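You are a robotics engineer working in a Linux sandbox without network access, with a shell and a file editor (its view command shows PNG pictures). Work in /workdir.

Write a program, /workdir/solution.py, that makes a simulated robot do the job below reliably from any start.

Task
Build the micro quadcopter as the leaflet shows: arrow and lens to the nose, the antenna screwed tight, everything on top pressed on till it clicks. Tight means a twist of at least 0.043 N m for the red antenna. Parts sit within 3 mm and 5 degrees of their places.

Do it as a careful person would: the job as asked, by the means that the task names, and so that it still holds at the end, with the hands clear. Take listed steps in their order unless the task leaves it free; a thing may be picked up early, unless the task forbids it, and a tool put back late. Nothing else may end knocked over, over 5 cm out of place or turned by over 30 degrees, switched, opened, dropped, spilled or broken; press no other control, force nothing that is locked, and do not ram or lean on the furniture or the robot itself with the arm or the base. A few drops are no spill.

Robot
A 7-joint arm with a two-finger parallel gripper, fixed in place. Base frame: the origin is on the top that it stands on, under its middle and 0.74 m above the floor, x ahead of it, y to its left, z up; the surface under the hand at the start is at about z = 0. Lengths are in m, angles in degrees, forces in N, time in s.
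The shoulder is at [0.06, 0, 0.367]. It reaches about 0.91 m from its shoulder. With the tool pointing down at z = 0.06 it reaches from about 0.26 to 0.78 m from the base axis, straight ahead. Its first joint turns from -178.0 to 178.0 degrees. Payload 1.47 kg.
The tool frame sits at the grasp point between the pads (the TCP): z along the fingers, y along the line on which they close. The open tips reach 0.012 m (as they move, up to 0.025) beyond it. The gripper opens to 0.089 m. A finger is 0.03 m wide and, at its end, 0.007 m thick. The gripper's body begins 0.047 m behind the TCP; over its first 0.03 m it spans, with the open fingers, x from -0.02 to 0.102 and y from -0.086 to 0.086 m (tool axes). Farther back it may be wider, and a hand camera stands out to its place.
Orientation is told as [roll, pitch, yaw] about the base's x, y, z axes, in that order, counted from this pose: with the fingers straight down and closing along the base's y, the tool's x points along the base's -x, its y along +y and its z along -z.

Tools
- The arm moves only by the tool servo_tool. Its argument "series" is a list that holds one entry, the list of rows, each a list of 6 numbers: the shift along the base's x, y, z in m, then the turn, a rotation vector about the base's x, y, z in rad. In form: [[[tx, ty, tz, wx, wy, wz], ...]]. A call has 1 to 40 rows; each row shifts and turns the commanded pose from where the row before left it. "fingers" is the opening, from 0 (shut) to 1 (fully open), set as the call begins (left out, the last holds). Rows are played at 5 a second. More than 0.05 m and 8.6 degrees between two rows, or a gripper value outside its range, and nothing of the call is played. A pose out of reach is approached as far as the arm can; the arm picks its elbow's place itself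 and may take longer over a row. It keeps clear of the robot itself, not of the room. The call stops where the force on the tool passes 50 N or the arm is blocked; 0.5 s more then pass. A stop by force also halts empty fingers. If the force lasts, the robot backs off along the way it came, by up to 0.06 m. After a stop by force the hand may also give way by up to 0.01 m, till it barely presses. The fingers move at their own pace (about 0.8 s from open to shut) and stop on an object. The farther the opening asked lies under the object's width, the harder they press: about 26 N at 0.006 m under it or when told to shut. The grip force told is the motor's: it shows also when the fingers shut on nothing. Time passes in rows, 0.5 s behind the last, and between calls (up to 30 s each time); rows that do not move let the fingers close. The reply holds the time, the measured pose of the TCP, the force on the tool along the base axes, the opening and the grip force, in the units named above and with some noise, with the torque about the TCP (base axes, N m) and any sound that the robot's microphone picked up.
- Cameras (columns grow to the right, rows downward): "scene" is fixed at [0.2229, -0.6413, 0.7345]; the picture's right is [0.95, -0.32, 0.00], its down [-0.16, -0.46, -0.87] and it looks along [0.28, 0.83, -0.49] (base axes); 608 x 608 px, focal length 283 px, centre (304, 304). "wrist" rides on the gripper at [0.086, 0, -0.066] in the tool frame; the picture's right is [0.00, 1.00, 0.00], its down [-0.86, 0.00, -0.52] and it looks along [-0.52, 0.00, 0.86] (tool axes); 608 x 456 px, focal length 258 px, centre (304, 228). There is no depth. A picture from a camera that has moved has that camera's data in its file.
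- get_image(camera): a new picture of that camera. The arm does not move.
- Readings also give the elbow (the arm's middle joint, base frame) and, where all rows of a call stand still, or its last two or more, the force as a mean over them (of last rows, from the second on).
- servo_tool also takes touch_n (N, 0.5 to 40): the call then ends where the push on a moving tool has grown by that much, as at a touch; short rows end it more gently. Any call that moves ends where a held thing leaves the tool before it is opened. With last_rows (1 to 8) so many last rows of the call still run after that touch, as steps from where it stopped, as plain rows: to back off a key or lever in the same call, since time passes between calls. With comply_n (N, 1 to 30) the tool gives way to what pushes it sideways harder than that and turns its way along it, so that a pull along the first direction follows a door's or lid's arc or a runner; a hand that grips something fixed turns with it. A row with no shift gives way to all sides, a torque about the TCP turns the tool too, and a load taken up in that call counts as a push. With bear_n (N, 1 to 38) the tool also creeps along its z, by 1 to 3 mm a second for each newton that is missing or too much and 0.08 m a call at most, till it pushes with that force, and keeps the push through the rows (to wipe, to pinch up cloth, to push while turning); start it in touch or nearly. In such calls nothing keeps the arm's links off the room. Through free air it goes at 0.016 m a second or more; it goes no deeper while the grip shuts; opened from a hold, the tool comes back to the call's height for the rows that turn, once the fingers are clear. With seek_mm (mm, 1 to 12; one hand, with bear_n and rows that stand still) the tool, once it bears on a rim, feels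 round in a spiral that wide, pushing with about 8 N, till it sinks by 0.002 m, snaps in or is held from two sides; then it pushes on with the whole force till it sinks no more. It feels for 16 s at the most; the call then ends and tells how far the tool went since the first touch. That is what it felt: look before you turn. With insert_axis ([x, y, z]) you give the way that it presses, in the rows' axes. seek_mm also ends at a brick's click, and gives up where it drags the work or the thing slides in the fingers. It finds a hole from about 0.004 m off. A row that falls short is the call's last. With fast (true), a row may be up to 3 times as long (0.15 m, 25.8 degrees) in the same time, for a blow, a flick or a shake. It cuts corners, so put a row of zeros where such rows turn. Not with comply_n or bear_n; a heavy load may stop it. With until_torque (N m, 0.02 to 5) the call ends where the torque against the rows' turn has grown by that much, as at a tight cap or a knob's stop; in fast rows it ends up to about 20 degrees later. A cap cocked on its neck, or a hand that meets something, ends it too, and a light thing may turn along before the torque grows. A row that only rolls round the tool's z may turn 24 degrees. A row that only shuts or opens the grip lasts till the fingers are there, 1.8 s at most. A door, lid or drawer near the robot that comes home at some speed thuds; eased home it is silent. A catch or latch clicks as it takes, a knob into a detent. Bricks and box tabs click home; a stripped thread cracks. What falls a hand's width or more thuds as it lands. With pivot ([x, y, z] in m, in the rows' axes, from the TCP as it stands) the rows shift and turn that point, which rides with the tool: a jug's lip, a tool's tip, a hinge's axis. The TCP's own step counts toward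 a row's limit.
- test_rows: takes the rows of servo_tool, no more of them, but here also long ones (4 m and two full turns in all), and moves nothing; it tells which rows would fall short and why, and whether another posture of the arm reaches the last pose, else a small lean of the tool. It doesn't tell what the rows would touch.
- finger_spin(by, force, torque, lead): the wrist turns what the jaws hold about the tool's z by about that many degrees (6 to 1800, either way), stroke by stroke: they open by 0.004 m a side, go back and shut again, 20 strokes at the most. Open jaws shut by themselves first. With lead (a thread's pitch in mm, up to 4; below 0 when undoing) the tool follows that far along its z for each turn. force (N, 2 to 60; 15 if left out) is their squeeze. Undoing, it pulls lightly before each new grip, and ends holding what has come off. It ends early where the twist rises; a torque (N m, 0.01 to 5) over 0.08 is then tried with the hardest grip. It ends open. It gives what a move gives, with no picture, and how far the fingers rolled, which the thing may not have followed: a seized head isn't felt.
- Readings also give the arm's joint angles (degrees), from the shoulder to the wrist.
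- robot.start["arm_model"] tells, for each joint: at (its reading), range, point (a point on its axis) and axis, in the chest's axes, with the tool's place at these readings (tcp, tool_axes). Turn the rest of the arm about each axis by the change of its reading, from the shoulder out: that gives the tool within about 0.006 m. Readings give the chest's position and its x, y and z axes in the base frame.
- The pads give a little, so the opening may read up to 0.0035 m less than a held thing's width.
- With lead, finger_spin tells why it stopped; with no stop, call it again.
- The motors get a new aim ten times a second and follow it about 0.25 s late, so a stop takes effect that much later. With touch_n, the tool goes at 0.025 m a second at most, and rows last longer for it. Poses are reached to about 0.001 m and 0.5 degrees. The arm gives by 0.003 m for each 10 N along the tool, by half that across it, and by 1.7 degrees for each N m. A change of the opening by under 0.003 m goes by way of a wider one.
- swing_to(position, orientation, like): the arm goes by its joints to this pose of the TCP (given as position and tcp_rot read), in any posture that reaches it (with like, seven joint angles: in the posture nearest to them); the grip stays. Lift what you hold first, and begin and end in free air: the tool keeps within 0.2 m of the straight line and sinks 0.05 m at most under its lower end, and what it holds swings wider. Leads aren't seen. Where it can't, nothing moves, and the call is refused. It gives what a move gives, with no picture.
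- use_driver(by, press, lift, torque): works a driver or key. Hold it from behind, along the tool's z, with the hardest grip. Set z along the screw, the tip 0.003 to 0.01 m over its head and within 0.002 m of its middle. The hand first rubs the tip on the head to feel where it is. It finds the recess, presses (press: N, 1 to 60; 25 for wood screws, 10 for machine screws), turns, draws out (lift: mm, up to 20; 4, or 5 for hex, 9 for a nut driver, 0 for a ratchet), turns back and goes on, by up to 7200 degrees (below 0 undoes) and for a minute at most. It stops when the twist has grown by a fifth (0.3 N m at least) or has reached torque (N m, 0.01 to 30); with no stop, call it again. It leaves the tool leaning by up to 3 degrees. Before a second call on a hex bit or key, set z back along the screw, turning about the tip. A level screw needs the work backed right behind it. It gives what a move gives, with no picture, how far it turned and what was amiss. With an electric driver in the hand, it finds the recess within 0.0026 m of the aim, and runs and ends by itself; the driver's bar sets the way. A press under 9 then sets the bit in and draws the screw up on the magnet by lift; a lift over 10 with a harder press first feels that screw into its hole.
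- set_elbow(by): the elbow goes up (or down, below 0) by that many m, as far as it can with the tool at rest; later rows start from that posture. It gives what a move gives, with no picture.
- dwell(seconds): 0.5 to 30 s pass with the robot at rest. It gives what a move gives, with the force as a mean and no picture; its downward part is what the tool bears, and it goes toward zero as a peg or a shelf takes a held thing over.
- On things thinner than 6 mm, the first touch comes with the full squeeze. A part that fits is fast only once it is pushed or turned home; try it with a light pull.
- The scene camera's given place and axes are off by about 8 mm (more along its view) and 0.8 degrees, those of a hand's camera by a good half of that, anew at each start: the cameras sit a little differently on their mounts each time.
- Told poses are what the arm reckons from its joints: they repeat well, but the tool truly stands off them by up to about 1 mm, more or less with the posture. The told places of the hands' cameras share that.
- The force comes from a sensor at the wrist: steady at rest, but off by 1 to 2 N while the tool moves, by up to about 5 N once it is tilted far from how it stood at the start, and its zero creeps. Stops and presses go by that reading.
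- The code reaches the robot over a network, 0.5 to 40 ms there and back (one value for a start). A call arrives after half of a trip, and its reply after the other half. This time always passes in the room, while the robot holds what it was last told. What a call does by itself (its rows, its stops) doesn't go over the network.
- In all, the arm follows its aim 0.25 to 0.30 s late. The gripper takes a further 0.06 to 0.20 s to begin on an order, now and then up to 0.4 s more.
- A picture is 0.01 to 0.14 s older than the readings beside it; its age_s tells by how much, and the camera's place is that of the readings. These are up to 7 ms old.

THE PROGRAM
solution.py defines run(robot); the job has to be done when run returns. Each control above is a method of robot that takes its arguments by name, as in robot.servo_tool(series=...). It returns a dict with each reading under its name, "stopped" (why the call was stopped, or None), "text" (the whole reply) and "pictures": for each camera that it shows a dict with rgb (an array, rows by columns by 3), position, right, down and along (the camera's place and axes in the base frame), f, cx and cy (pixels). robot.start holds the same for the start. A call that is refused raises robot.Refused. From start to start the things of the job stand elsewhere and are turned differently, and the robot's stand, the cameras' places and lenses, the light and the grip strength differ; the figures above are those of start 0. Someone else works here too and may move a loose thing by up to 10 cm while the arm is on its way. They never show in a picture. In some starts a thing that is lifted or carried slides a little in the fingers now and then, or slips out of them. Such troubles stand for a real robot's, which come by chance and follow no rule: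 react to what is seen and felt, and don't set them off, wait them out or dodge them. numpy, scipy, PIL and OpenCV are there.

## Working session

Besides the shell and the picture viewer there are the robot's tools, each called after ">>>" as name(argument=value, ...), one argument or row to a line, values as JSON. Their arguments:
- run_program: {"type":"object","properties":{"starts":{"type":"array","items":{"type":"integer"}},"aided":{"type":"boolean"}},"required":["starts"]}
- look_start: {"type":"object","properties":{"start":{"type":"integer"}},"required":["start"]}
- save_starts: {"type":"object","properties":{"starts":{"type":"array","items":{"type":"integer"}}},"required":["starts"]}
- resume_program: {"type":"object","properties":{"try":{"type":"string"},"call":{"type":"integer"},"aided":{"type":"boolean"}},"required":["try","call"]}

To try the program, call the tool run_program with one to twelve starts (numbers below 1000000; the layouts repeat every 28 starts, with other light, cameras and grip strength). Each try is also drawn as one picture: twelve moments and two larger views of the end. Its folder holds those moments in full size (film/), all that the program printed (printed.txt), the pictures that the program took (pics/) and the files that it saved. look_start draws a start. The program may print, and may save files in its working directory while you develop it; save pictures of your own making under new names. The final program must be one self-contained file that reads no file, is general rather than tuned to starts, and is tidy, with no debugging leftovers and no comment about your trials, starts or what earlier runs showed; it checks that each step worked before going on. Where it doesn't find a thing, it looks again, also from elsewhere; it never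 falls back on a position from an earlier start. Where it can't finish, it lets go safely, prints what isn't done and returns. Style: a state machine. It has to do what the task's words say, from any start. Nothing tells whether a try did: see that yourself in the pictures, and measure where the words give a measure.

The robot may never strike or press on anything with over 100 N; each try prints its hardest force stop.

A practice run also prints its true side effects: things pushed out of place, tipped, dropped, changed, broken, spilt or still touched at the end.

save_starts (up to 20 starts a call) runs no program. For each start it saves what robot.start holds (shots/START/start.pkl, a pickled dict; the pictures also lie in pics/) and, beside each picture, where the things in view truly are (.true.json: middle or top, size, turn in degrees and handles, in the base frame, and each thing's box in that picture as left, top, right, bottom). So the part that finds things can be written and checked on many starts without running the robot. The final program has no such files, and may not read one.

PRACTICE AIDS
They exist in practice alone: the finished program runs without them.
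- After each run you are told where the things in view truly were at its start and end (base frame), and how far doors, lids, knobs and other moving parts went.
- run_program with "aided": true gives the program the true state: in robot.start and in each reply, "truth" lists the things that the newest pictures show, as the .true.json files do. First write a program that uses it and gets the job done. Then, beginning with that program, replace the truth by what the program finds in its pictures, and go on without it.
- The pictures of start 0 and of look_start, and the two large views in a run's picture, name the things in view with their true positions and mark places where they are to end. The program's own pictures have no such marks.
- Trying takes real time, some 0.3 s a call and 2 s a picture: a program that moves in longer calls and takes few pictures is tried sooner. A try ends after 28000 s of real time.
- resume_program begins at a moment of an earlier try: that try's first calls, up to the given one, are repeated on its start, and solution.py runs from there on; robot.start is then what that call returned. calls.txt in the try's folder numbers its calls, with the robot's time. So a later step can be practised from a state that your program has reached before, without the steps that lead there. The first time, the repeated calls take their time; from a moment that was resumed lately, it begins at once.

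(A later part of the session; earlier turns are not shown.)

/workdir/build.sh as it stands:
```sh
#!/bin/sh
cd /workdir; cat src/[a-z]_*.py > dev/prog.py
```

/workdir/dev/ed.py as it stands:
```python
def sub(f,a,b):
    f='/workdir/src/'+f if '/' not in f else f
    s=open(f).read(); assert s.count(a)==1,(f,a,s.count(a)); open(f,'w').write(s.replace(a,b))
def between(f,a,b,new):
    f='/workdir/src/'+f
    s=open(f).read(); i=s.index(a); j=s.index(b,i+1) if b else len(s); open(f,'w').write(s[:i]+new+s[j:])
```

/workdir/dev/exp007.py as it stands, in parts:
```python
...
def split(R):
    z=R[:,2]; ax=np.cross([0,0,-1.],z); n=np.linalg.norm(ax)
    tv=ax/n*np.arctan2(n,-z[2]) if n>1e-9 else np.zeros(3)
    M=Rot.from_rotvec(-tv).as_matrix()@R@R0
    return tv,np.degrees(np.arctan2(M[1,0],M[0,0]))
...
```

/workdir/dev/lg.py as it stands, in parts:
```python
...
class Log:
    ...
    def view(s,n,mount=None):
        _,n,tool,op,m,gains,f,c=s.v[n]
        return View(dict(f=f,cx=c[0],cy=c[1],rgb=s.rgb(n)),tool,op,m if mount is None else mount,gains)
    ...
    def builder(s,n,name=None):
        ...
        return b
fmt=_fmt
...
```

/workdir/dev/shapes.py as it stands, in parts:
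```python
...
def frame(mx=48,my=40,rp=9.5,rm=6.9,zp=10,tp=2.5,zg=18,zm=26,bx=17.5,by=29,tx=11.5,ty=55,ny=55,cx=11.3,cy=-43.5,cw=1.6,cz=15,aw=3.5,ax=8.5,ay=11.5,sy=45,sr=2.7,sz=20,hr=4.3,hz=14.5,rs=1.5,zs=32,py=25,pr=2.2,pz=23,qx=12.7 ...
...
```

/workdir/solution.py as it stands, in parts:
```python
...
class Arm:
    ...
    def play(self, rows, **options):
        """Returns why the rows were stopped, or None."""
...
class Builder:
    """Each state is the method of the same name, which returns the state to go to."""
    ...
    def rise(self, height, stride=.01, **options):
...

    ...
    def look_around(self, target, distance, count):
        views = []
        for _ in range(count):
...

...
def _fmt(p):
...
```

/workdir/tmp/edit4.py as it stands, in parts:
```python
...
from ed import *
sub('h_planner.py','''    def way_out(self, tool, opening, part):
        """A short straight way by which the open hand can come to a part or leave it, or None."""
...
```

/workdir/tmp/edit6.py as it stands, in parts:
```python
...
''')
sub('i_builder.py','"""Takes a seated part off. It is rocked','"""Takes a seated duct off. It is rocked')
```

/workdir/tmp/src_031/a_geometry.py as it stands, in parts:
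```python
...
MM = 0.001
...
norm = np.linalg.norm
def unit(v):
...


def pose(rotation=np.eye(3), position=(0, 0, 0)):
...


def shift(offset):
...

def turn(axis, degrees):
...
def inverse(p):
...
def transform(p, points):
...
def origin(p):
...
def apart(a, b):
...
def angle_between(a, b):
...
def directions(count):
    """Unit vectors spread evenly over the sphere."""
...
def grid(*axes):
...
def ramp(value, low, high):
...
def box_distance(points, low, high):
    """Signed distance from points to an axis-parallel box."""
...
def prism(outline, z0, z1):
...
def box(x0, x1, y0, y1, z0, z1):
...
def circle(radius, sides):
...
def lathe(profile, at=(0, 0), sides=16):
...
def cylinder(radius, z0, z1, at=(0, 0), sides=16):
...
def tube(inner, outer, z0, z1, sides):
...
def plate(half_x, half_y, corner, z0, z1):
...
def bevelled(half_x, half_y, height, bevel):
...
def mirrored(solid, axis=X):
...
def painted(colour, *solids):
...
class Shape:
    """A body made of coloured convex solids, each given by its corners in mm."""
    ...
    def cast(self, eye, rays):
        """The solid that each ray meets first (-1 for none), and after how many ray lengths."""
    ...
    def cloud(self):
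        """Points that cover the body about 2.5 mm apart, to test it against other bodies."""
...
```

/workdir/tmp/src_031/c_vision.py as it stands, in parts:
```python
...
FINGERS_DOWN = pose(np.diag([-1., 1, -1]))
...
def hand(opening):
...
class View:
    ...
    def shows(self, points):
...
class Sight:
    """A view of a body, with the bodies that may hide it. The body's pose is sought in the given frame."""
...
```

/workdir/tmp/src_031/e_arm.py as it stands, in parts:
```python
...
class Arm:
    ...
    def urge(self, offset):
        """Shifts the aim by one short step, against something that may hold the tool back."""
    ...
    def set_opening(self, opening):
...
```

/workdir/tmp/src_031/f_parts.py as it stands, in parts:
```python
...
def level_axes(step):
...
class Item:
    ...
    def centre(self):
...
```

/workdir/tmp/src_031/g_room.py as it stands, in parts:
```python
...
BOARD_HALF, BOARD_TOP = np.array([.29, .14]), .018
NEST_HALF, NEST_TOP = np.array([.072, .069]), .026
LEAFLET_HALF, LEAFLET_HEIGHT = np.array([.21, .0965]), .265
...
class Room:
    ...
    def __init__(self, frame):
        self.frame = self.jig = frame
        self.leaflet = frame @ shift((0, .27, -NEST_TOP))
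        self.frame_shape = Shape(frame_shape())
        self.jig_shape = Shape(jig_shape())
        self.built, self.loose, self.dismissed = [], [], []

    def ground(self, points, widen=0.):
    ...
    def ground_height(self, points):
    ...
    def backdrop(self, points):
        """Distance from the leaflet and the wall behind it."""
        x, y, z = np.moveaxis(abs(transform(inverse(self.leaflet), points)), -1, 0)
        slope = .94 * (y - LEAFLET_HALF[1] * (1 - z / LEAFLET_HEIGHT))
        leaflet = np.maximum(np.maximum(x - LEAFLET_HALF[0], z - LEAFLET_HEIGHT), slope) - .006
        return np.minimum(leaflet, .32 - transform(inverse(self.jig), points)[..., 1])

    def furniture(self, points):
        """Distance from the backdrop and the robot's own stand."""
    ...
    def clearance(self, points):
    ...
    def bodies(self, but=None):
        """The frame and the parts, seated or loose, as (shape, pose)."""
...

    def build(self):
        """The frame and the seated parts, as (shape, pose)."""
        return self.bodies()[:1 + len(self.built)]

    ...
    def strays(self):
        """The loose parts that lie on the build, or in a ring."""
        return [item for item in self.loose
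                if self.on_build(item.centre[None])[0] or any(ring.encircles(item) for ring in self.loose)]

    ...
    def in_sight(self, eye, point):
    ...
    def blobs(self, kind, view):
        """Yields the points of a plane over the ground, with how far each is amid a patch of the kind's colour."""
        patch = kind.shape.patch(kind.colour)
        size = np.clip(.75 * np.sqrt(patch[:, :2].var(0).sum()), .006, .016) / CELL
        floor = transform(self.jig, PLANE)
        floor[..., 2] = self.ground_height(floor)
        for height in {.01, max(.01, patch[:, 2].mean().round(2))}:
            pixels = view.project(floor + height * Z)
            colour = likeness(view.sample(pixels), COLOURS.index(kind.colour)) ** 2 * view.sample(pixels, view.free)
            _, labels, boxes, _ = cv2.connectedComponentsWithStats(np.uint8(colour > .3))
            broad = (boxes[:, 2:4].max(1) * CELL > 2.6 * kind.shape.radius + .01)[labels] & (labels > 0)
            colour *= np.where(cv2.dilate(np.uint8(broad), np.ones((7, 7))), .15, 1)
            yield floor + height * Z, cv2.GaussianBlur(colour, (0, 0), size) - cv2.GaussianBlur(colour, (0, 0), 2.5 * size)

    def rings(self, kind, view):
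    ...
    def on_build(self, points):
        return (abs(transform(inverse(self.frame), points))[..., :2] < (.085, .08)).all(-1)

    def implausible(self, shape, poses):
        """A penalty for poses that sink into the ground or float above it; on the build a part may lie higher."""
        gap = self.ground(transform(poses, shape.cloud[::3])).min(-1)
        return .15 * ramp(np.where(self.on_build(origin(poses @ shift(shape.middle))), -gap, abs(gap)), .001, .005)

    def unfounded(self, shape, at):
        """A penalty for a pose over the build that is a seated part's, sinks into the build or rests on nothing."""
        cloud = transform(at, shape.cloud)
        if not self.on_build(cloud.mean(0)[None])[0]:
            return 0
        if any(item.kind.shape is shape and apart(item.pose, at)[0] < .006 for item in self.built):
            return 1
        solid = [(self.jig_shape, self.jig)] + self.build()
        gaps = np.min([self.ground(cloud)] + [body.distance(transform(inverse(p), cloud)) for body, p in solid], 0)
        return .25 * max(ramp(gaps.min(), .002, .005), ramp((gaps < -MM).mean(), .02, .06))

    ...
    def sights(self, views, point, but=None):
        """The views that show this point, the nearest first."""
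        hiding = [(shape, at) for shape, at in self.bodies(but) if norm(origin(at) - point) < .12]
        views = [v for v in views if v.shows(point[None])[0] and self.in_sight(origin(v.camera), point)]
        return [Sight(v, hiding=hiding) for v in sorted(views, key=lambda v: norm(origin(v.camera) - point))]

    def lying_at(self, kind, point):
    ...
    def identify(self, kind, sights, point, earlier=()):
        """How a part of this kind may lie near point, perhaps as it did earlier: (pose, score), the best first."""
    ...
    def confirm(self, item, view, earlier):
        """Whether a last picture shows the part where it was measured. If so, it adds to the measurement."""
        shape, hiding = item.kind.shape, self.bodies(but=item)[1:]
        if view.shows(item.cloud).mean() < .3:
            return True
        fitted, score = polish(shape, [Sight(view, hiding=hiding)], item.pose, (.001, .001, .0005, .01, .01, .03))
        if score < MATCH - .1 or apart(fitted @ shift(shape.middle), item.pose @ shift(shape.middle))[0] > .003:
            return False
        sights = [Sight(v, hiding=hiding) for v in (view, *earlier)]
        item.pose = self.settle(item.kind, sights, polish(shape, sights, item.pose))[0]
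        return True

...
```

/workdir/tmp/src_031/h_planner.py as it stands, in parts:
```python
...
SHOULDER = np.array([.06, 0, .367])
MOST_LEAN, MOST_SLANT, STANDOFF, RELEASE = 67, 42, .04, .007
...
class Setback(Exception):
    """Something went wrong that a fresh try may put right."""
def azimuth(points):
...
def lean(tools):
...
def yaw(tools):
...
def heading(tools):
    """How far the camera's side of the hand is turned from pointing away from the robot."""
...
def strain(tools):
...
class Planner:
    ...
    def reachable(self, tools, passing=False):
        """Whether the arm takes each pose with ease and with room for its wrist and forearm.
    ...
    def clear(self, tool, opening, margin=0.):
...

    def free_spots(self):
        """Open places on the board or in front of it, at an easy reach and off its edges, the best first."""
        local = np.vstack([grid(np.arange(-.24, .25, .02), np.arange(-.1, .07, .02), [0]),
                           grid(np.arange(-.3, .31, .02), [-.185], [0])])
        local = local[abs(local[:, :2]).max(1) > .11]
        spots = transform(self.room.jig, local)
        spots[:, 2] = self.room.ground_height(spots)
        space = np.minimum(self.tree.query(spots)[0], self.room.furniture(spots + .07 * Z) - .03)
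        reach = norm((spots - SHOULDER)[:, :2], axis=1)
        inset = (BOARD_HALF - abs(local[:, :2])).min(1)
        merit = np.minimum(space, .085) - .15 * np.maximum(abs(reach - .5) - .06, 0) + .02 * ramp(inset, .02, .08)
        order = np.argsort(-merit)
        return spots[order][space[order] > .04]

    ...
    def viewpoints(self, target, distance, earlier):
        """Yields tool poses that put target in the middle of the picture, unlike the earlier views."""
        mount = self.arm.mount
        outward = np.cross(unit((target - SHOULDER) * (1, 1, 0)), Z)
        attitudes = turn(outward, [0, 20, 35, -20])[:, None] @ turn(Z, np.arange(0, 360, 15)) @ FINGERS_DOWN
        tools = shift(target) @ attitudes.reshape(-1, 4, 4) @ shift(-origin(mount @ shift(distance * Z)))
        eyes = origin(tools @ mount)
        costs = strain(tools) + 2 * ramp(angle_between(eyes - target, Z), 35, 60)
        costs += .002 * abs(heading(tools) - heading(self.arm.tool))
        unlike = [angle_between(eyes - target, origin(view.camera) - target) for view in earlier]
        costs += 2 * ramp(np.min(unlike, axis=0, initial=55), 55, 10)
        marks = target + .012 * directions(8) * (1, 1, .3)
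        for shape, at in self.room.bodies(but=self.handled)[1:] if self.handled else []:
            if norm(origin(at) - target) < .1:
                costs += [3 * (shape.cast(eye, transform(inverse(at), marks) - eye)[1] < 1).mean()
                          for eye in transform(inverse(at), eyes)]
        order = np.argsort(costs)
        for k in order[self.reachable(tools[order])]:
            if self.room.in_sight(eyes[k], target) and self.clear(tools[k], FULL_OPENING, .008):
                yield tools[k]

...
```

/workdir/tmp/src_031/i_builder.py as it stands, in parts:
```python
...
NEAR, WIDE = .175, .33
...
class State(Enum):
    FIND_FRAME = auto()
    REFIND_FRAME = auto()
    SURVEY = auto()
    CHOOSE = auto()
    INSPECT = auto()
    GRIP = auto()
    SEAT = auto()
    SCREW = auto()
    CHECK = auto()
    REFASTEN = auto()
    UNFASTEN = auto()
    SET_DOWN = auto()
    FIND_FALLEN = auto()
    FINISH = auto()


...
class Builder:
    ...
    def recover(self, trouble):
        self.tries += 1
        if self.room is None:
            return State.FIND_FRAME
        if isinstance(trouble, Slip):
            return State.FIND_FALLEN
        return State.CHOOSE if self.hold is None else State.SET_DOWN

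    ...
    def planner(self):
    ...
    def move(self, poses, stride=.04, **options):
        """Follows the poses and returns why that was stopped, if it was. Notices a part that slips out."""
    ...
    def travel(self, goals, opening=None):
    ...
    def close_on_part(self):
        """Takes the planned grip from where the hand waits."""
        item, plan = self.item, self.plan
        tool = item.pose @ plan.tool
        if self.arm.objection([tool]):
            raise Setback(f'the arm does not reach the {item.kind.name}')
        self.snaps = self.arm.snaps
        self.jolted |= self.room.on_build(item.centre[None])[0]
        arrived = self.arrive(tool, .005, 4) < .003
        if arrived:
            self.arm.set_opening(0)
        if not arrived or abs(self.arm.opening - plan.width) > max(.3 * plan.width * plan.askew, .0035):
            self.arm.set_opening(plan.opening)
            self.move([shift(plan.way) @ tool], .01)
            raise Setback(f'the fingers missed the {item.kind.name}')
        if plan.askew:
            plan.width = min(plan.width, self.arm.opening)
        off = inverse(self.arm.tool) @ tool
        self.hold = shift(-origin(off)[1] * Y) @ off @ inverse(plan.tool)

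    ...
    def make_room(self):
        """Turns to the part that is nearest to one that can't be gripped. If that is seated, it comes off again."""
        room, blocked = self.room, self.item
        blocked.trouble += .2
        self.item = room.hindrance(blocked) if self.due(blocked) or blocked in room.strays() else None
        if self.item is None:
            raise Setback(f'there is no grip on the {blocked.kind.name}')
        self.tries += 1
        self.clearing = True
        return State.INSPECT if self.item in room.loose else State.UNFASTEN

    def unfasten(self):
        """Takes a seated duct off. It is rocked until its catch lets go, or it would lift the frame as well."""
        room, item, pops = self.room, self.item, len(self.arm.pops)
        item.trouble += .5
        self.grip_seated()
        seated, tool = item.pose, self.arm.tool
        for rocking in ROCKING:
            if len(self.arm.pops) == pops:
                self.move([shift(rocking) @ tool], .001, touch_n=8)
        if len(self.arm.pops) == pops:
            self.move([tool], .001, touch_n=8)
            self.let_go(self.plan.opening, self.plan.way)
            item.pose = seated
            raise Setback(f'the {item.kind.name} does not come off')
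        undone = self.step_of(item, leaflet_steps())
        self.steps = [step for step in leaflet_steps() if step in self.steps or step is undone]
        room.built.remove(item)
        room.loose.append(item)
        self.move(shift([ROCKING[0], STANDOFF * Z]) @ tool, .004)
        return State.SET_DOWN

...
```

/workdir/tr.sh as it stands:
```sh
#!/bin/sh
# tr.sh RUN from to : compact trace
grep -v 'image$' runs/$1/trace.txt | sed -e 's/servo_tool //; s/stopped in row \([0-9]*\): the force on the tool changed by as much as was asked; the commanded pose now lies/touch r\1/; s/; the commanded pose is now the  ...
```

```bash
cd /workdir && cat dev/ed.py && cp src/b_models.py tmp/b_old.py && cat > src/b_models.py <<'E'


# ------------------------------------------------------------------------------------------ models
# A part's origin is the middle of its underside. The frame's nose is at -y, its tail at +y.

MOTORS = grid([-50, 50], [-42, 42])
BLADE_PITCH = 23


def jig_shape():
    """The rim of the frame's nest, and the pin on the board."""
    rim = mirrored(box(63.5, 68, -65, 65, 0, 8)) + mirrored(box(-68, 68, 60.5, 65, 0, 8), Y)
    return painted('black', *rim, cylinder(4, -8, 0, (-123, 112)))


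def frame_shape():
    under, deck = 8.6, 11.1
    solids = painted('black', plate(17.9, 30.4, 5, under, deck), plate(11.9, 58, 4, under, deck))
    for motor in MOTORS:
        root = np.sign(motor) * (8, 12.2)
        side = unit(motor - root)[::-1] * (3.7, -3.7)
        arm = prism([root + side, root - side, motor - side, motor + side], under, deck)
        pad, leg = cylinder(10.3, under, deck, motor), cylinder(6.7, 0, 17.4, motor)
        bell, shaft = cylinder(6.7, 17.4, 25.3, motor), cylinder(1.2, 25.3, 32.2, motor, 6)
        pin = cylinder(.8, deck, 20.6, np.sign(motor) * 12.75, 6)
        solids += painted('black', arm, pad, leg) + painted('yellow', bell) + painted('white', shaft, pin)
    cradle = mirrored(box(9.9, 11.1, -10.2, 10.2, deck, 15.8)) + mirrored(box(-11.1, 11.1, 9, 10.2, deck, 15.8), Y)
    posts = mirrored(cylinder(2, deck, 24, (0, 24.5), 8), Y)
    stud = cylinder(3, 17.5, 22.1, (0, 47), 12), cylinder(3.9, deck, 17.5, (0, 47), 12)
    return (solids + painted('red', *[wall - 46.4 * Y for wall in cradle]) + painted('white', *posts)
            + painted('yellow', *stud))


def controller_shape():
    grommets = [cylinder(3, 0, 7.3, at, 12) for at in grid([-12.8, 12.8], [-12.8, 12.8])]
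    chip, plugs = box(-7.9, 7.9, -7.9, 7.9, 5, 13.6), mirrored(box(11.6, 15.8, -3.8, 3.8, 5, 7.9))
    arrow = prism([(-6.5, 5.3), (6.5, 5.3), (0, -7.5)], 13.6, 13.8)
    return (painted('circuit', plate(16.3, 16.3, 3, 3, 5)) + painted('blue', *grommets) + painted('black', chip)
            + painted('white', arrow, *plugs))


def camera_shape():
    lens = cylinder(5.4, -18.2, -8.3, (0, 12.3))[:, [0, 2, 1]]
    return painted('blue', bevelled(9.3, 8.3, 19.2, .7)) + painted('black', lens)


def cover_shape():
    roof = box(-19.2, 19.2, -20.5, 20.5, 17.8, 19.5), box(-10.9, 10.9, -31.4, 31.4, 17.8, 19.5)
    skirts, rails = mirrored(box(17.8, 19.2, -19.8, 19.8, 4.1, 17.8)), mirrored(box(9.2, 10.9, -20, 20, 19.5, 25.2))
    legs, stops = mirrored(cylinder(4.4, 0, 17.8, (0, 24.6), 12), Y), mirrored(box(-5.7, 5.7, 29.8, 31.4, 19.5, 23.2), Y)
    return painted('yellow', *roof, *skirts, *rails, *legs, *stops)


def battery_shape():
    return painted('purple', bevelled(8.3, 28.6, 19.2, 1.3)) + painted('label', box(-5.4, 5.4, -13, 22.8, 19.2, 19.3))


def antenna_shape():
    head, stem = lathe([(7.8, 41.1), (8.7, 42), (8.7, 58.3), (7.8, 59.2)]), cylinder(1.6, 11, 41.1, sides=8)
    nut = cylinder(5, 0, 8.5, sides=12), cylinder(3.6, 8.5, 11, sides=12)
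    return painted('red', head) + painted('black', stem) + painted('yellow', *nut)


def duct_shape():
    wall, collar = tube(26.8, 29, 0, 21.8, 24), tube(7.8, 10.6, 0, 5.8, 12)
    spokes = transform(turn(Z, [0, 120, 240]), box(-1.3, 1.3, 10.1, 27.3, 0, 2.4))
    return painted('shaded', *wall, *collar, *spokes)


def propeller_shape(colour, sense):
    hub, bore = lathe([(5.7, 0), (5.7, 11.2), (3.9, 12.5)]), cylinder(1.8, -.1, 0, sides=8)
    blade = transform(turn(X, sense * BLADE_PITCH), prism(circle(1, 16) * (9.6, 4.8), -.3, .3)) + (15, 0, 3.6)
    return painted(colour, hub, blade, blade * (-1, -1, 1)) + painted('black', bore)
E
python - <<'E'
import re
g=open('/workdir/src/a_geometry.py').read()
A={};B={}
exec(g+open('/workdir/tmp/b_old.py').read(),A); exec(g+open('/workdir/src/b_models.py').read(),B)
import numpy as np
for n in 'jig frame controller camera cover battery antenna duct propeller'.split():
    args=('green',-1) if n=='propeller' else ()
    a,b=A[n+'_shape'](*args),B[n+'_shape'](*args)
    print(n,len(a)==len(b),all(x[0]==y[0] and np.allclose(x[1],y[1]) for x,y in zip(a,b)))
E
awk 'length>120{print FILENAME": "FNR": "length}' src/*.py
```

```text
def sub(f,a,b):
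    f='/workdir/src/'+f if '/' not in f else f
    s=open(f).read(); assert s.count(a)==1,(f,a,s.count(a)); open(f,'w').write(s.replace(a,b))
def between(f,a,b,new):
    f='/workdir/src/'+f
    s=open(f).read(); i=s.index(a); j=s.index(b,i+1) if b else len(s); open(f,'w').write(s[:i]+new+s[j:])
jig True True
frame True True
controller True True
camera True True
cover True True
battery True True
antenna True True
duct True True
propeller True True
src/b_models.py: 50: 121
src/g_room.py: 180: 123
```

```bash
cd /workdir && python - <<'E'
import sys; sys.path.insert(0,'dev')
from ed import *
sub('b_models.py','''    legs, stops = mirrored(cylinder(4.4, 0, 17.8, (0, 24.6), 12), Y), mirrored(box(-5.7, 5.7, 29.8, 31.4, 19.5, 23.2), Y)
''','''    legs = mirrored(cylinder(4.4, 0, 17.8, (0, 24.6), 12), Y)
    stops = mirrored(box(-5.7, 5.7, 29.8, 31.4, 19.5, 23.2), Y)
''')
sub('g_room.py','''            yield floor + height * Z, cv2.GaussianBlur(colour, (0, 0), size) - cv2.GaussianBlur(colour, (0, 0), 2.5 * size)
''','''            amid, around = (cv2.GaussianBlur(colour, (0, 0), blur) for blur in (size, 2.5 * size))
            yield floor + height * Z, amid - around
''')
sub('g_room.py','''        self.jig_shape = Shape(jig_shape())
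''','''        self.jig_shape = Shape(jig_shape())
        self.board_shape = Shape(painted('board', prism(grid([-1, 1], [-1, 1]) * BOARD_HALF, 0, BOARD_TOP) / MM))
''')
sub('g_room.py','''    def build(self):
''','''    def screens(self, point, but=None):
        """The bodies that may hide what lies at this point."""
        near = [(shape, at) for shape, at in self.bodies(but) if norm(origin(at) - point) < .12]
        return near if self.ground_height(point) else near + [(self.board_shape, self.jig @ shift(-NEST_TOP * Z))]

    def build(self):
''')
sub('g_room.py','''        hiding = [(shape, at) for shape, at in self.bodies(but) if norm(origin(at) - point) < .12]
        views = [v for v in views if v.shows(point[None])[0] and self.in_sight(origin(v.camera), point)]
        return [Sight(v, hiding=hiding) for v in sorted(views, key=lambda v: norm(origin(v.camera) - point))]
''','''        views = [v for v in views if v.shows(point[None])[0] and self.in_sight(origin(v.camera), point)]
        return [Sight(v, self.screens(point, but)) for v in sorted(views, key=lambda v: norm(origin(v.camera) - point))]
''')
sub('g_room.py','''        shape, hiding = item.kind.shape, self.bodies(but=item)[1:]
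        if view.shows''','''        shape, hiding = item.kind.shape, self.screens(item.centre, but=item)
        if view.shows''')
sub('g_room.py','''        return .15 * ramp(np.where(self.on_build(origin(poses @ shift(shape.middle))), -gap, abs(gap)), .001, .005)
''','''        off = np.where(self.on_build(origin(poses @ shift(shape.middle))), -gap, abs(gap))
        return .15 * ramp(off, .001, .005) + .3 * ramp(-gap, .006, .02)
''')
sub('g_room.py','''        cloud = transform(at, shape.cloud)
        if not self.on_build(cloud.mean(0)[None])[0]:
            return 0
        if any(item.kind.shape is shape and apart(item.pose, at)[0] < .006 for item in self.built):
''','''        cloud, centre = transform(at, shape.cloud), origin(at @ shift(shape.middle))
        if not self.on_build(centre):
            return 0
        if any(item.kind.shape is shape and norm(item.centre - centre) < .008 for item in self.built):
''')
sub('g_room.py','''        return (abs(transform(inverse(self.frame), points))[..., :2] < (.085, .08)).all(-1)
''','''        return (abs((points - origin(self.frame)) @ self.frame[:3, :2]) < (.085, .08)).all(-1)
''')
sub('g_room.py','self.on_build(item.centre[None])[0] or any','self.on_build(item.centre) or any')
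sub('i_builder.py','self.room.on_build(item.centre[None])[0]','self.room.on_build(item.centre)')
between('h_planner.py','''        tools = shift(target) @ attitudes.reshape''','''        order = np.argsort(costs)
        for k in order[self.reachable''','''        backs = shift(-origin(mount @ shift(np.outer([1, 1.35], distance * Z))))
        tools = (shift(target) @ attitudes.reshape(-1, 1, 4, 4) @ backs).reshape(-1, 4, 4)
        eyes = origin(tools @ mount)
        costs = strain(tools) + np.resize([0, 1], len(tools)) + 2 * ramp(angle_between(eyes - target, Z), 35, 60)
        costs += .002 * abs(heading(tools) - heading(self.arm.tool))
        unlike = [angle_between(eyes - target, origin(view.camera) - target) for view in earlier]
        costs += 2 * ramp(np.min(unlike, axis=0, initial=55), 55, 10)
        marks = target + .012 * directions(8) * (1, 1, .3)
        for shape, at in self.room.screens(target, but=self.handled) if self.handled else []:
            costs += [3 * (shape.cast(eye, transform(inverse(at), marks) - eye)[1] < 1).mean()
                      for eye in transform(inverse(at), eyes)]
''')
E
./build.sh; cat dev/sim.py; cat tmp/t7.py; cat tmp/c5.py
```

```text
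import sys; sys.path.insert(0,'/workdir/dev')
from off import *
cal=pickle.load(open('/workdir/tmp/cal.pkl','rb')); res=pickle.load(open('/workdir/tmp/fits.pkl','rb')); steps=leaflet_steps()
kinds=list(dict.fromkeys(s.kind for s in steps)); K={k.name:k for k in kinds}
class Fake:
    def __init__(s,start): s.start=start
    def test_rows(s,series): return {}
def put(arm,T):
    arm.reading=dict(arm.reading,position=origin(T),tcp_rot=Rotation.from_matrix((T@FINGERS_DOWN)[:3,:3]).as_euler('xyz',degrees=True))
def scene(n):
    f=[f for f in RUNS if f.endswith('t%s/log.pkl'%n)][-1]
    start,shots,parts,things=load(f); B,m,g=cal[f]; arm=Arm(Fake(start)); room=Room(B); put(arm,shift(origin(B)+.12*Z)@turn(Z,azimuth(origin(B))+180)@FINGERS_DOWN)
    L=[x for x in things if 'leaflet' in x['name']][0]; room.leaflet=shift([*L['centre'][:2],0])@turn(Z,L['yaw'])
    for ff,t,T,s in res:
        if ff==f:
            k=[k for k in kinds if k.name in t['name']][0]; fl=room.laid_flat(k,T)
            room.loose.append(Item(k,T if fl is None else fl))
    return arm,room
def fall(kind,Q,room):
    C=kind.shape.corners-(0,0,kind.balance); up=Q[2,:3].copy(); D=directions(40)
    h=lambda u:-(u@C.T).min(-1)
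    for _ in range(400):
        U=unit(up+.02*D); k=h(U).argmin()
        if h(U[k])>=h(up)-1e-7: break
        up=U[k]
    c=origin(Q@shift((0,0,kind.balance))); Q=shift(c)@align(Q[:3,:3]@up,Z)@shift(-c)@Q; p=transform(Q,kind.shape.corners)
    return shift(-(p[:,2]-room.ground_height(p)).min()*Z)@Q
def handle(arm,room,item,step):
    B=room.frame
    out='%s r%.2f tilt%d:'%(step.kind.name[:6],norm(item.centre-SHOULDER),angle_between(item.pose[:3,2],Z)); odd=False; ok=False
    for n in range(5):
        P=Planner(arm,room,item); v=next(P.viewpoints(item.centre,NEAR,()),None)
        if v is None or not Planner(arm,room).route(v,FULL_OPENING): out+=' NOVIEW'; odd=True
        else: put(arm,v)
        G=P.grip_for(step,[])
        if G is None: out+=' NOGRIP'; odd=True; break
        T=item.pose@G.tool
        out+=' [w%d+%d lean%d slant%d head%d]'%(G.width*1000,(G.opening-G.width)*1000+.1,lean(T),lean(G.tool),heading(T))
        odd|=lean(T)>25 or not G.direct
        if not Planner(arm,room).route(shift(G.way)@T,G.opening): out+=' NOROUTE'; odd=True
        put(arm,shift(G.way)@T)
        if G.direct:
            seat,way=P.seat_for(step,G.tool,G.width); goal=shift((step.kind.lead+.012)*Z)@B@seat@G.tool
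            if not P.route(goal,G.width,inverse(G.tool)): out+=' NOCARRY'; odd=True
            put(arm,goal); ok=True; break
        try: put(arm,shift(G.way)@T); sk=apart(G.tool,G.held)[1]>1; G.tool=G.held; out+=' SKEW'*int(sk); tool,way=P.rest_for(G.tool,G.width)
        except Setback: out+=' NOREST'; break
        if not P.route(shift(.025*Z)@tool,G.width,inverse(G.tool)): out+=' NOCARRY'
        put(arm,shift(way)@tool); Q=tool@inverse(G.tool); p=transform(Q,item.kind.shape.corners)
        out+=' down lean%d tilt%d drop%d'%(lean(tool),angle_between(Q[:3,2],Z),1e3*(p[:,2]-room.ground_height(p)).min())
        item.pose=fall(item.kind,Q,room); out+=' ->%d'%angle_between(item.pose[:3,2],Z)
    return ok and 'NO' not in out,odd,out
import sys; sys.path.insert(0,'/workdir/dev')
from sim import *
for n in sys.argv[1:] or (21,1,10,17,19,2,25,27,4):
    arm,room=scene(n); print(n)
    for step in steps:
        items=[i for i in room.loose if i.kind is step.kind]
        if items:
            t0=time.time(); ok,odd,out=handle(arm,room,items[0],step)
            if odd or time.time()-t0>3: print('  ',out,'%.1fs'%(time.time()-t0))
            room.loose.remove(items[0])
        room.built.append(Item(step.kind,room.frame@step.seat))
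import sys; sys.path.insert(0,'/workdir/dev')
from sim import *
orig=Planner.route
def route(self,goal,opening,hold=None):
    w=orig(self,goal,opening,hold)
    if w is None:
        start=self.arm.tool
        print('   route fails: start',origin(start).round(2),round(lean(start)),round(heading(start)),'goal',origin(goal).round(2),round(lean(goal)),round(heading(goal)), self.arm.kinematics.solve(np.array([start,goal]))[0].round().tolist())
        f=lambda L:''.join(str(int(x)) for x in L)
        for d in DETOURS[:9:2]:
            P,g=self.detour(start,goal,*d)
            print('     ',d,f(self.clear(p,opening,gg) for p,gg in zip(P,g)),f(self.arm.kinematics.solve(P,Kinematics.PASSING)[1]),f(self.reachable(P,True)))
    return w
Planner.route=route
exec(open('tmp/t7.py').read().replace('from sim import *',''))
```

```bash
cd /workdir && cat dev/resume.py; cat > tmp/h7.py <<'E'
import sys; sys.path.insert(0,'/workdir/dev')
from lg import *
L=Log('031_start84')
B=L.builder(607,'inspect'); r=B.room; it=B.item
V=[L.view(n) for n in (571,574,610,629,635)]
fits=r.identify(it.kind,r.sights(V,it.centre,it),it.centre,[it.pose]); it.pose=fits[0][0]; it.near=True; print(fmt(it.pose),fits[0][1])
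P=B.planner()
vs=[]
for k in range(4):
    t=next(P.viewpoints(it.centre,NEAR,vs)); v=L.view(610); v.tool=t; vs.append(v); e=origin(v.camera)-it.centre; print('view',norm(e).round(3),int(angle_between(e,Z)),int(azimuth(e+SHOULDER)))
top=np.r_[it.centre[:2],it.cloud[:,2].max()]
att=np.concatenate([[pose()],*[Rotation.from_rotvec(np.radians(l)*level_axes(30)).as_matrix()[:,None].reshape(-1,3,3) for l in ()]]) if 0 else np.concatenate([pose()[None]]+[pose(Rotation.from_rotvec(np.radians(l)*level_axes(30)).as_matrix()) for l in (10,20,30,40,50)])
att=(att[:,None]@turn(Z,np.arange(0,360,10))@FINGERS_DOWN).reshape(-1,4,4)
C=hand(0)[0].corners; tip=C[C[:,2]>C[:,2].max()-.001]
pts=transform(att,tip); w=np.exp(-(pts[...,2]-pts[...,2].min(1,keepdims=True))/.002); low=(pts*w[...,None]).sum(1)/w.sum(1,keepdims=True); low[:,2]=pts[...,2].min(1)
for back in (0,.004,.008):
  r.leaflet=L.builder(607,'inspect').room.leaflet@shift(back*Y)
  T=shift(top-low)@att
  k=r.clearance(transform(T,C)).min(1)>.7*MM; T=T[k]; rr=P.reachable(T); T=T[rr]; c=np.array([P.clear(t,0) for t in T],bool); T=T[c]
  print(back,k.sum(),rr.sum(),c.sum(),[(int(lean(t)),int(yaw(t))) for t in T[:20]])
E
python tmp/h7.py
```

```text
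# python dev/resume.py RUNGLOB:N[:until] ... [+extra.py]  -> solution.py that resumes whichever snapshot matches the start pose
import sys,base64,os; os.system('/workdir/build.sh'); sys.path.insert(0,'/workdir/dev')
from lg import *
R=[]; extra=''
for a in sys.argv[1:]:
    if a[0]=='+': extra=open(a[1:]).read(); continue
    name,n,*until=a.split(':'); L=Log(name); e=L.state(int(n))
    R.append((e[1],e[2],e[3],L.start,*map(int,until))); print('resume',L.dir,'call',e[2],e[1])
s=open('/workdir/dev/prog.py').read()+open('/workdir/dev/trace.py').read()
s+=f'''
import base64
_ALL = pickle.loads(base64.b64decode({base64.b64encode(pickle.dumps(R))!r}))
_run = run
def run(robot):
    global RESUME
    if 'position' not in robot.start: robot.start = robot.dwell(seconds=.5)
    RESUME = min(_ALL, key=lambda r: norm(origin(r[2]['tool']) - robot.start['position']))
    _run(robot)
'''+extra
open('/workdir/solution.py','w').write(s)
(613.9,433.3,5.8) tilt 90.0 yaw 16.2 0.4875046399630496
view 0.236 30 -14
view 0.175 38 -86
view 0.236 11 19
view 0.236 30 -14
0 123 47 0 []
0.004 235 83 7 [(19, 0), (19, 180), (19, -170), (19, -160), (19, -149), (29, -10), (39, -19)]
0.008 281 105 12 [(19, -149), (19, -140), (19, 0), (19, 180), (19, -170), (19, -160), (19, -149), (19, -140), (29, -19), (29, -10), (39, -40), (39, -19)]
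```

```bash
cd /workdir && python - <<'E'
import sys; sys.path.insert(0,'dev')
from ed import *
sub('g_room.py',"z - LEAFLET_HEIGHT), slope) - .006","z - LEAFLET_HEIGHT), slope) - .002")
sub('h_planner.py','''    def free_spots(self):
''','''    def strokes(self):
        """Level shifts along which nothing is in the handled part's way, those that end most in the open first."""
        room, item = self.room, self.handled
        strokes = np.concatenate([length * level_axes(15) for length in (.03, .06, .12, .2)])
        paths = item.cloud[::2] + 2 * MM * Z + np.multiply.outer(np.linspace(0, 1, 12), strokes)[:, :, None]
        gaps = np.minimum(room.clearance(paths), self.tree.query(paths, distance_upper_bound=.01)[0] - 3 * MM).min(2)
        ends = item.centre + strokes
        free = (gaps >= np.minimum(gaps[0], 0) - MM).all(0) & (room.ground_height(ends) == room.ground_height(item.centre))
        off_edge = abs(box_distance(transform(inverse(room.jig), ends)[:, :2], -BOARD_HALF, BOARD_HALF))
        space = np.minimum.reduce([off_edge, room.furniture(ends), self.tree.query(ends)[0], np.full(len(ends), .04)])
        reach = norm((ends - SHOULDER)[:, :2], axis=1)
        order = np.argsort(.03 * norm(strokes, axis=1) + .3 * np.maximum(abs(reach - .5) - .22, 0) - space)
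        return strokes[order[free[order]]]

    def drag(self):
        """A tool pose with the shut fingertips on top of the handled part, the way out, and a stroke; or None."""
        item, corners = self.handled, hand(0)[0].corners
        top = item.cloud[(item.cloud[:, 2] - .3 * norm(item.cloud - item.centre, axis=1)).argmax()]
        leans = np.concatenate([turn(axis, [10, 20, 30, 40]) for axis in level_axes(30)] + [[pose()]])
        attitudes = (leans[:, None] @ turn(Z, np.arange(0, 360, 10)) @ FINGERS_DOWN).reshape(-1, 4, 4)
        tips = transform(attitudes, corners[corners[:, 2] > corners[:, 2].max() - MM])
        shares = np.exp(-tips[..., 2:] / (2 * MM))
        bearing = np.c_[((tips * shares).sum(1) / shares.sum(1))[:, :2], tips[..., 2].min(1)]
        tools = shift([*item.centre[:2], top[2]] - bearing) @ attitudes
        tools = tools[np.argsort(strain(tools) + lean(tools) / 20)]
        for stroke in self.strokes()[:12]:
            paths = shift(np.outer(np.linspace(0, 1, 8), stroke)) @ tools[:, None]
            paths = paths[self.room.clearance(transform(paths, corners)).min((1, 2)) > .7 * MM]
            for path in paths[self.reachable(paths[:, 0]) & self.reachable(paths[:, -1])] if len(paths) else []:
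                way = STANDOFF * unit(Z - path[0, :3, 2])
                if all(self.clear(p, 0) and self.clear(shift(way) @ p, 0) for p in path):
                    return path[0], way, stroke
        return None

    def free_spots(self):
''')
sub('i_builder.py','''    UNFASTEN = auto()
''','''    UNFASTEN = auto()
    DRAG = auto()
''')
sub('i_builder.py','''        if self.item is None:
            raise Setback(f'there is no grip on the {blocked.kind.name}')
        self.tries += 1
''','''        self.tries += 1
        if self.item is None:
            self.item = blocked
            return State.DRAG
''')
sub('i_builder.py','''    def unfasten(self):
''','''    def drag(self):
        """Draws a part that can't be gripped out into the open, with the fingertips pressed lightly on it."""
        item = self.item
        choice = None if self.room.on_build(item.centre) else self.planner().drag()
        if choice is None:
            raise Setback(f'there is no grip on the {item.kind.name}')
        tool, way, stroke = choice
        self.arm.set_opening(0)
        self.travel([shift(way) @ tool])
        if not self.move([shift(.1 * way) @ tool], .005, touch_n=3):
            self.move([shift(-.003 * Z) @ tool], .001, touch_n=2)
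        start = self.arm.tool
        self.arm.urge(-MM * Z)
        self.move([shift(stroke) @ self.arm.aim], .004, touch_n=8)
        item.pose = shift((origin(self.arm.tool) - origin(start)) * (1, 1, 0)) @ item.pose
        self.move([shift(way) @ self.arm.tool], .01)
        return State.INSPECT

    def unfasten(self):
''')
E
./build.sh; cat > tmp/h8.py <<'E'
import sys; sys.path.insert(0,'/workdir/dev')
from lg import *
L=Log('031_start84')
B=L.builder(607,'inspect'); r=B.room; it=B.item
V=[L.view(n) for n in (571,574,610,629,635)]
fits=r.identify(it.kind,r.sights(V,it.centre,it),it.centre,[it.pose]); it.pose=fits[0][0]; it.near=True; print(fmt(it.pose),fits[0][1])
P=B.planner(); t=time.time(); print(P.strokes()[:12]*100); d=P.drag(); print(time.time()-t, d and (fmt(d[0]),lean(d[0]),yaw(d[0]),d[1]*100,d[2]*100))
E
python tmp/h8.py
```

```text
(613.9,433.3,5.8) tilt 90.0 yaw 16.2 0.4875046399630496
[[  5.2    3.     0.  ]
 [  2.6    1.5    0.  ]
 [ 12.     0.     0.  ]
 [  5.8    1.55   0.  ]
 [  2.9    0.78   0.  ]
 [ 11.59   3.11   0.  ]
 [ -3.     0.     0.  ]
 [ 10.39   6.     0.  ]
 [ -6.     0.     0.  ]
 [  3.     0.     0.  ]
 [-12.     0.     0.  ]
 [  6.     0.     0.  ]]
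1.7274069786071777 ('(625.1,427.9,38.9) tilt 160.0 yaw 28.5', np.float64(19.999999999999975), np.float64(-149.99999999999997), array([ 0.  , -0.69,  3.94]), array([2.6, 1.5, 0. ]))
```

```bash
cd /workdir && python dev/resume.py 031_start84:607
```

```text
resume /workdir/runs/031_start84 call 607 inspect
```

>>> resume_program(
  try="031_start84",
  call=607,
)

```text
start 84: the program ran to its end; ended at 1084 s after 116 calls; force stops 0; side effects: none; picture: runs/032_start84/film.png
truly, at the start (base frame, m): green flight controller middle [0.553, 0.336, 0.025], turned 11.0 degrees; blue camera middle [0.252, 0.206, 0.028], turned -8.0 degrees; yellow cover middle [0.614, 0.215, 0.031], turned -27.0 degrees; slim purple battery middle [0.611, 0.116, 0.01], turned 100.0 degrees; red antenna middle [0.21, 0.232, 0.048], turned -66.0 degrees; white duct middle [0.187, 0.154, 0.029], turned 162.0 degrees; white duct middle [0.115, 0.376, 0.029], turned -124.0 degrees; white duct middle [0.427, 0.156, 0.029], turned -147.0 degrees; white duct middle [0.478, 0.384, 0.029], turned 168.0 degrees; orange propeller middle [0.272, 0.107, 0.007], turned -138.0 degrees; orange propeller middle [0.717, 0.339, 0.007], turned -179.0 degrees; green propeller middle [0.348, 0.107, 0.007], turned -30.0 degrees; green propeller middle [0.633, 0.389, 0.025], turned 159.0 degrees; quadcopter leaflet middle [0.403, 0.542, 0.133], turned -2.0 degrees; carbon frame middle [0.375, 0.28, 0.042], turned 0.0 degrees; blue jig board middle [0.375, 0.28, 0.017], turned 0.0 degrees
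truly, at the end (base frame, m): blue camera middle [0.376, 0.229, 0.047], turned 0.0 degrees; yellow cover middle [0.376, 0.28, 0.05], turned 0.0 degrees; slim purple battery middle [0.376, 0.28, 0.066], turned 0.0 degrees; red antenna middle [0.376, 0.327, 0.072], turned 153.0 degrees; white duct middle [0.426, 0.322, 0.048], turned 120.0 degrees; white duct middle [0.326, 0.322, 0.048], turned 120.0 degrees; white duct middle [0.426, 0.238, 0.048], turned 0.0 degrees; white duct middle [0.326, 0.238, 0.048], turned -120.0 degrees; orange propeller middle [0.272, 0.107, 0.007], turned -138.0 degrees; orange propeller middle [0.326, 0.238, 0.058], turned 180.0 degrees; green propeller middle [0.326, 0.322, 0.058], turned 1.0 degrees; green propeller middle [0.618, 0.43, 0.006], turned -161.0 degrees; carbon frame middle [0.376, 0.28, 0.042], turned 0.0 degrees; blue jig board middle [0.375, 0.28, 0.017], turned 0.0 degrees; quadcopter leaflet middle [0.403, 0.542, 0.133], turned -2.0 degrees
INSPECT: the green propeller is not where it was seen
INSPECT: the green propeller is not where it was seen
Not done: green propeller, orange propeller.
clock 1084.4 calls 723 cpu 21 rss 368
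```

```bash
cd /workdir && ./tr.sh 032_start84 600 680 150 | grep -v set_elbow | sed 's/ j=.*\]//'
```

```text
== inspect #607 t=0 tries=0 built=11 green propeller (613.9,433.7,6.5) tilt 96.1 yaw 16.4 score 0.52
  #609 t=924.5 12 {fingers: 1.0} p=[0.6141,0.4245,0.0857] rot=[-0.2,0.1,135.1] F=[0.7,-0.2,0.7] w=0.0888 g=0.2
  #612 t=929.3 20 {fingers: 1.0} p=[0.6043,0.421,0.1419] rot=[2.3,20.0,-134.8] F=[1.7,-0.5,0.1] w=0.0888 g=0.0
  #615 t=935.5 24 {fingers: 1.0} p=[0.5498,0.4137,0.1258] rot=[16.2,-12.0,-16.8] F=[2.4,0.0,0.2] w=0.0888 g=0.0
  #619 t=943.8 30 {fingers: 1.0} p=[0.6447,0.4165,0.1386] rot=[0.0,-0.2,165.1] F=[0.3,-0.1,0.9] w=0.0888 g=0.1
  discover 0.0s missing 0 frame (374.4,279.7,26.0) tilt 0.0 yaw 0.1
     orange propeller (271.1,106.2,0.1) tilt 0.0 yaw -138.0 0.74
     green propeller (614.0,433.4,5.8) tilt 90.0 yaw 16.0 0.48
== grip #620 t=943.8 tries=0 built=11 green propeller (614.0,433.4,5.8) tilt 90.0 yaw 16.0 score 0.48
  grip_for 1.3s None
== drag #620 t=943.8 tries=1 built=11 green propeller (614.0,433.4,5.8) tilt 90.0 yaw 16.0 score 0.48
  #621 t=949.4 1 {fingers: 0.0} p=[0.6451,0.4161,0.1386] rot=[0.1,-0.2,165.1] F=[0.7,-0.3,0.2] w=0.0 g=19.7
  #623 t=952.7 13 p=[0.6241,0.4211,0.0779] rot=[-17.3,10.0,-151.6] F=[1.9,0.3,0.6] w=0.0 g=19.1
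  #624 t=954.9 8 {touch_n: 3} p=[0.6246,0.4269,0.0428] rot=[-17.3,10.0,-151.6] F=[2.1,0.1,0.1] w=0.0 g=19.6
  #625 t=957.0 7 {touch_n: 2} p=[0.6246,0.4276,0.0375] rot=[-17.3,10.0,-151.6] F=[1.7,0.3,1.0] w=0.0 g=18.9 STOP touch r7 on t
  #626 t=957.7 1 p=[0.6247,0.4277,0.0374] rot=[-17.3,10.0,-151.6] F=[1.4,0.1,2.2] w=0.0 g=19.6
  #627 t=958.9 8 {touch_n: 8} p=[0.6278,0.4296,0.0373] rot=[-17.4,9.7,-151.6] F=[2.1,-0.2,1.3] w=0.0 g=19.8 STOP touch r3 on t
  #628 t=960.4 5 p=[0.6277,0.4225,0.0758] rot=[-17.4,9.7,-151.6] F=[2.1,0.5,0.1] w=0.0 g=19.5
== inspect #628 t=960.4 tries=1 built=11 green propeller (617.2,435.4,5.8) tilt 90.0 yaw 16.0 score 0.48
  #629 t=961.8 2 {touch_n: 5} p=[0.6277,0.4219,0.0951] rot=[-17.4,9.7,-151.6] F=[2.1,0.4,0.4] w=0.0 g=19.6
  !! inspect: the green propeller is not where it was seen
== choose #629 t=961.8 tries=2 built=11 green propeller (617.2,435.4,5.8) tilt 90.0 yaw 16.0 score 0.48
== survey #629 t=961.8 tries=2 built=11 
  #631 t=966.1 18 {fingers: 1.0} p=[0.2064,0.398,0.2292] rot=[-0.2,0.1,-119.9] F=[0.9,-0.1,0.0] w=0.0883 g=0.1
  #634 t=968.9 11 {fingers: 1.0} p=[0.3857,0.1663,0.2292] rot=[-0.1,-0.2,180.0] F=[0.8,-0.1,0.1] w=0.0883 g=0.0
  #637 t=971.7 10 {fingers: 1.0} p=[0.4869,0.3987,0.2291] rot=[0.2,0.0,-119.8] F=[0.9,-0.1,0.5] w=0.0883 g=0.1
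  #640 t=974.5 11 {fingers: 1.0} p=[0.6655,0.1659,0.2289] rot=[0.0,0.0,179.7] F=[0.9,-0.5,0.3] w=0.0883 g=0.1
  #643 t=978.5 16 {fingers: 1.0} p=[0.66,0.3782,0.2293] rot=[17.8,9.0,-88.5] F=[2.3,0.0,0.4] w=0.0883 g=0.1
  discover 1.8s missing 0 frame (374.4,279.7,26.0) tilt 0.0 yaw 0.1
     green propeller (613.4,433.7,5.8) tilt 90.0 yaw 18.6 0.34
== choose #644 t=978.5 tries=4 built=11 
== inspect #644 t=978.5 tries=4 built=11 green propeller (613.4,433.7,5.8) tilt 90.0 yaw 18.6 score 0.34
  #646 t=984.4 16 {fingers: 1.0} p=[0.6034,0.4208,0.1416] rot=[2.7,19.8,-134.4] F=[2.6,-0.3,0.3] w=0.0883 g=0.1
  #649 t=989.2 20 {fingers: 1.0} p=[0.6125,0.4238,0.085] rot=[-0.1,0.0,135.0] F=[0.7,0.0,-0.1] w=0.0883 g=0.1
== grip #650 t=989.2 tries=4 built=11 green propeller (612.9,433.3,5.7) tilt 91.2 yaw 19.5 score 0.54
  grip_for 1.2s None
== drag #650 t=989.2 tries=5 built=11 green propeller (612.9,433.3,5.7) tilt 91.2 yaw 19.5 score 0.54
  #651 t=994.3 1 {fingers: 0.0} p=[0.613,0.4239,0.0858] rot=[-0.1,0.0,135.0] F=[1.0,0.1,0.4] w=0.0 g=18.3
  #653 t=998.3 17 p=[0.6258,0.4222,0.0796] rot=[-17.2,10.1,-151.3] F=[2.7,0.2,0.8] w=0.0 g=18.1
  #654 t=1000.4 8 {touch_n: 3} p=[0.6254,0.4274,0.0424] rot=[-17.7,10.1,-151.4] F=[1.6,0.4,0.7] w=0.0 g=18.3
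  #655 t=1002.5 7 {touch_n: 2} p=[0.625,0.4272,0.0375] rot=[-17.7,10.0,-151.4] F=[2.0,-0.1,1.2] w=0.0 g=18.7 STOP touch r7 on 
  #656 t=1003.2 1 p=[0.6252,0.4273,0.0374] rot=[-17.7,10.1,-151.4] F=[2.0,-0.1,2.6] w=0.0 g=18.3
  #657 t=1005.3 8 {touch_n: 8} p=[0.65,0.4422,0.036] rot=[-17.6,10.0,-151.4] F=[2.1,-0.1,0.7] w=0.0 g=18.6
  #658 t=1006.6 4 p=[0.6491,0.4361,0.0755] rot=[-17.7,10.0,-151.4] F=[2.0,0.2,0.4] w=0.0 g=18.9
== inspect #658 t=1006.6 tries=5 built=11 green propeller (637.9,448.3,5.7) tilt 91.2 yaw 19.5 score 0.54
  #659 t=1008.1 3 {touch_n: 5} p=[0.6486,0.4361,0.0952] rot=[-17.7,10.0,-151.4] F=[1.7,-0.1,0.2] w=0.0 g=18.4
  !! inspect: the green propeller is not where it was seen
== choose #659 t=1008.1 tries=6 built=11 green propeller (637.9,448.3,5.7) tilt 91.2 yaw 19.5 score 0.54
== survey #659 t=1008.1 tries=6 built=11 
  #660 t=1009.5 2 {touch_n: 5} p=[0.6482,0.4362,0.1151] rot=[-17.7,10.0,-151.4] F=[2.0,0.3,-0.1] w=0.0 g=17.9
  #662 t=1013.7 18 {fingers: 1.0} p=[0.2166,0.3477,0.2286] rot=[0.2,-0.2,-120.4] F=[1.5,-0.5,0.0] w=0.0888 g=0.0
  #665 t=1016.3 10 {fingers: 1.0} p=[0.3952,0.1362,0.2299] rot=[0.0,-0.3,179.6] F=[1.2,0.3,0.2] w=0.0888 g=0.0
  #668 t=1019.5 12 {fingers: 1.0} p=[0.4777,0.3576,0.2296] rot=[0.1,-0.1,-105.0] F=[1.2,-0.1,0.2] w=0.0888 g=0.1
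  #671 t=1022.2 10 {fingers: 1.0} p=[0.6727,0.1579,0.2296] rot=[0.1,0.0,-165.0] F=[1.3,0.3,0.3] w=0.0888 g=0.1
  discover 1.2s missing 1 frame (374.4,279.7,26.0) tilt 0.0 yaw 0.1
== choose #672 t=1022.2 tries=8 built=11 
== survey #672 t=1022.2 tries=8 built=11 
  #674 t=1027.6 18 {fingers: 1.0} p=[0.1171,0.286,0.2293] rot=[0.1,-0.2,-104.9] F=[1.4,-0.2,0.4] w=0.0888 g=0.1
  #677 t=1030.7 12 {fingers: 1.0} p=[0.3153,0.3265,0.2296] rot=[0.3,0.2,179.9] F=[1.4,-0.1,0.2] w=0.0888 g=0.0
```

```bash
cd /workdir && cat > tmp/x_drag.py <<'E'
def _exp(b):
    arm=b.arm; room=b.room
    def find(item):
        b.item=item; views=b.look_around(item.centre,NEAR,2)
        p,s=room.identify(item.kind,room.sights(views,item.centre,item),item.centre,[item.pose])[0]; item.pose=p; print('  at',_fmt(p),round(s,2))
    item=[i for i in room.loose if i.kind.name.startswith('orange')][0]; find(item)
    for lean_,depth,stroke in ((0,1,(.02,0,0)),(20,1,(.02,0,0)),(20,2.5,(0,-.02,0)),(35,1.5,(.02,0,0))):
        C=hand(0)[0].corners; att=turn(Y,-lean_)@turn(Z,180)@FINGERS_DOWN
        tips=transform(att,C[C[:,2]>C[:,2].max()-MM]); sh=np.exp(-tips[:,2:]/(2*MM)); bearing=np.r_[((tips*sh).sum(0)/sh.sum(0))[:2],tips[:,2].min()]
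        tool=shift([*item.centre[:2],item.cloud[:,2].max()]-bearing)@att
        arm.set_opening(0); b.travel([shift(.04*Z)@tool]); b.move([shift(.004*Z)@tool],.005,touch_n=3); f0=arm.force
        b.move([shift(-.003*Z)@tool],.001,touch_n=2); arm.urge(-depth*MM*Z); print('lean',lean_,'pressed',(arm.force-f0).round(1))
        for k in range(4):
            arm.play(np.tile(np.r_[np.array(stroke)/8,0,0,0],(2,1))); print('    ',(arm.force-f0).round(1),origin(arm.tool).round(4))
        arm.aim=arm.tool; b.rise(.04); find(item)
    return State.FINISH
Builder.inspect=_exp
Builder.choose=_exp
E
./tr.sh 032_start84 0 999 | grep -E '^== ' | head -3; python dev/resume.py 032_start84:620 +tmp/x_drag.py; sed -i 's/^Builder.choose=_exp/Builder.grip=_exp; Builder.drag=_exp/' solution.py
```

```text
== inspect #607 t=0 tries=0 built=11 green propeller (613.9,433.7,6.5) tilt 96.1 yaw 16.4 score 0.52
== grip #620 t=943.8 tries=0 built=11 green propeller (614.0,433.4,5.8) tilt 90.0 yaw 16.0 score 0.48
== drag #620 t=943.8 tries=1 built=11 green propeller (614.0,433.4,5.8) tilt 90.0 yaw 16.0 score 0.48
resume /workdir/runs/032_start84 call 620 drag
```

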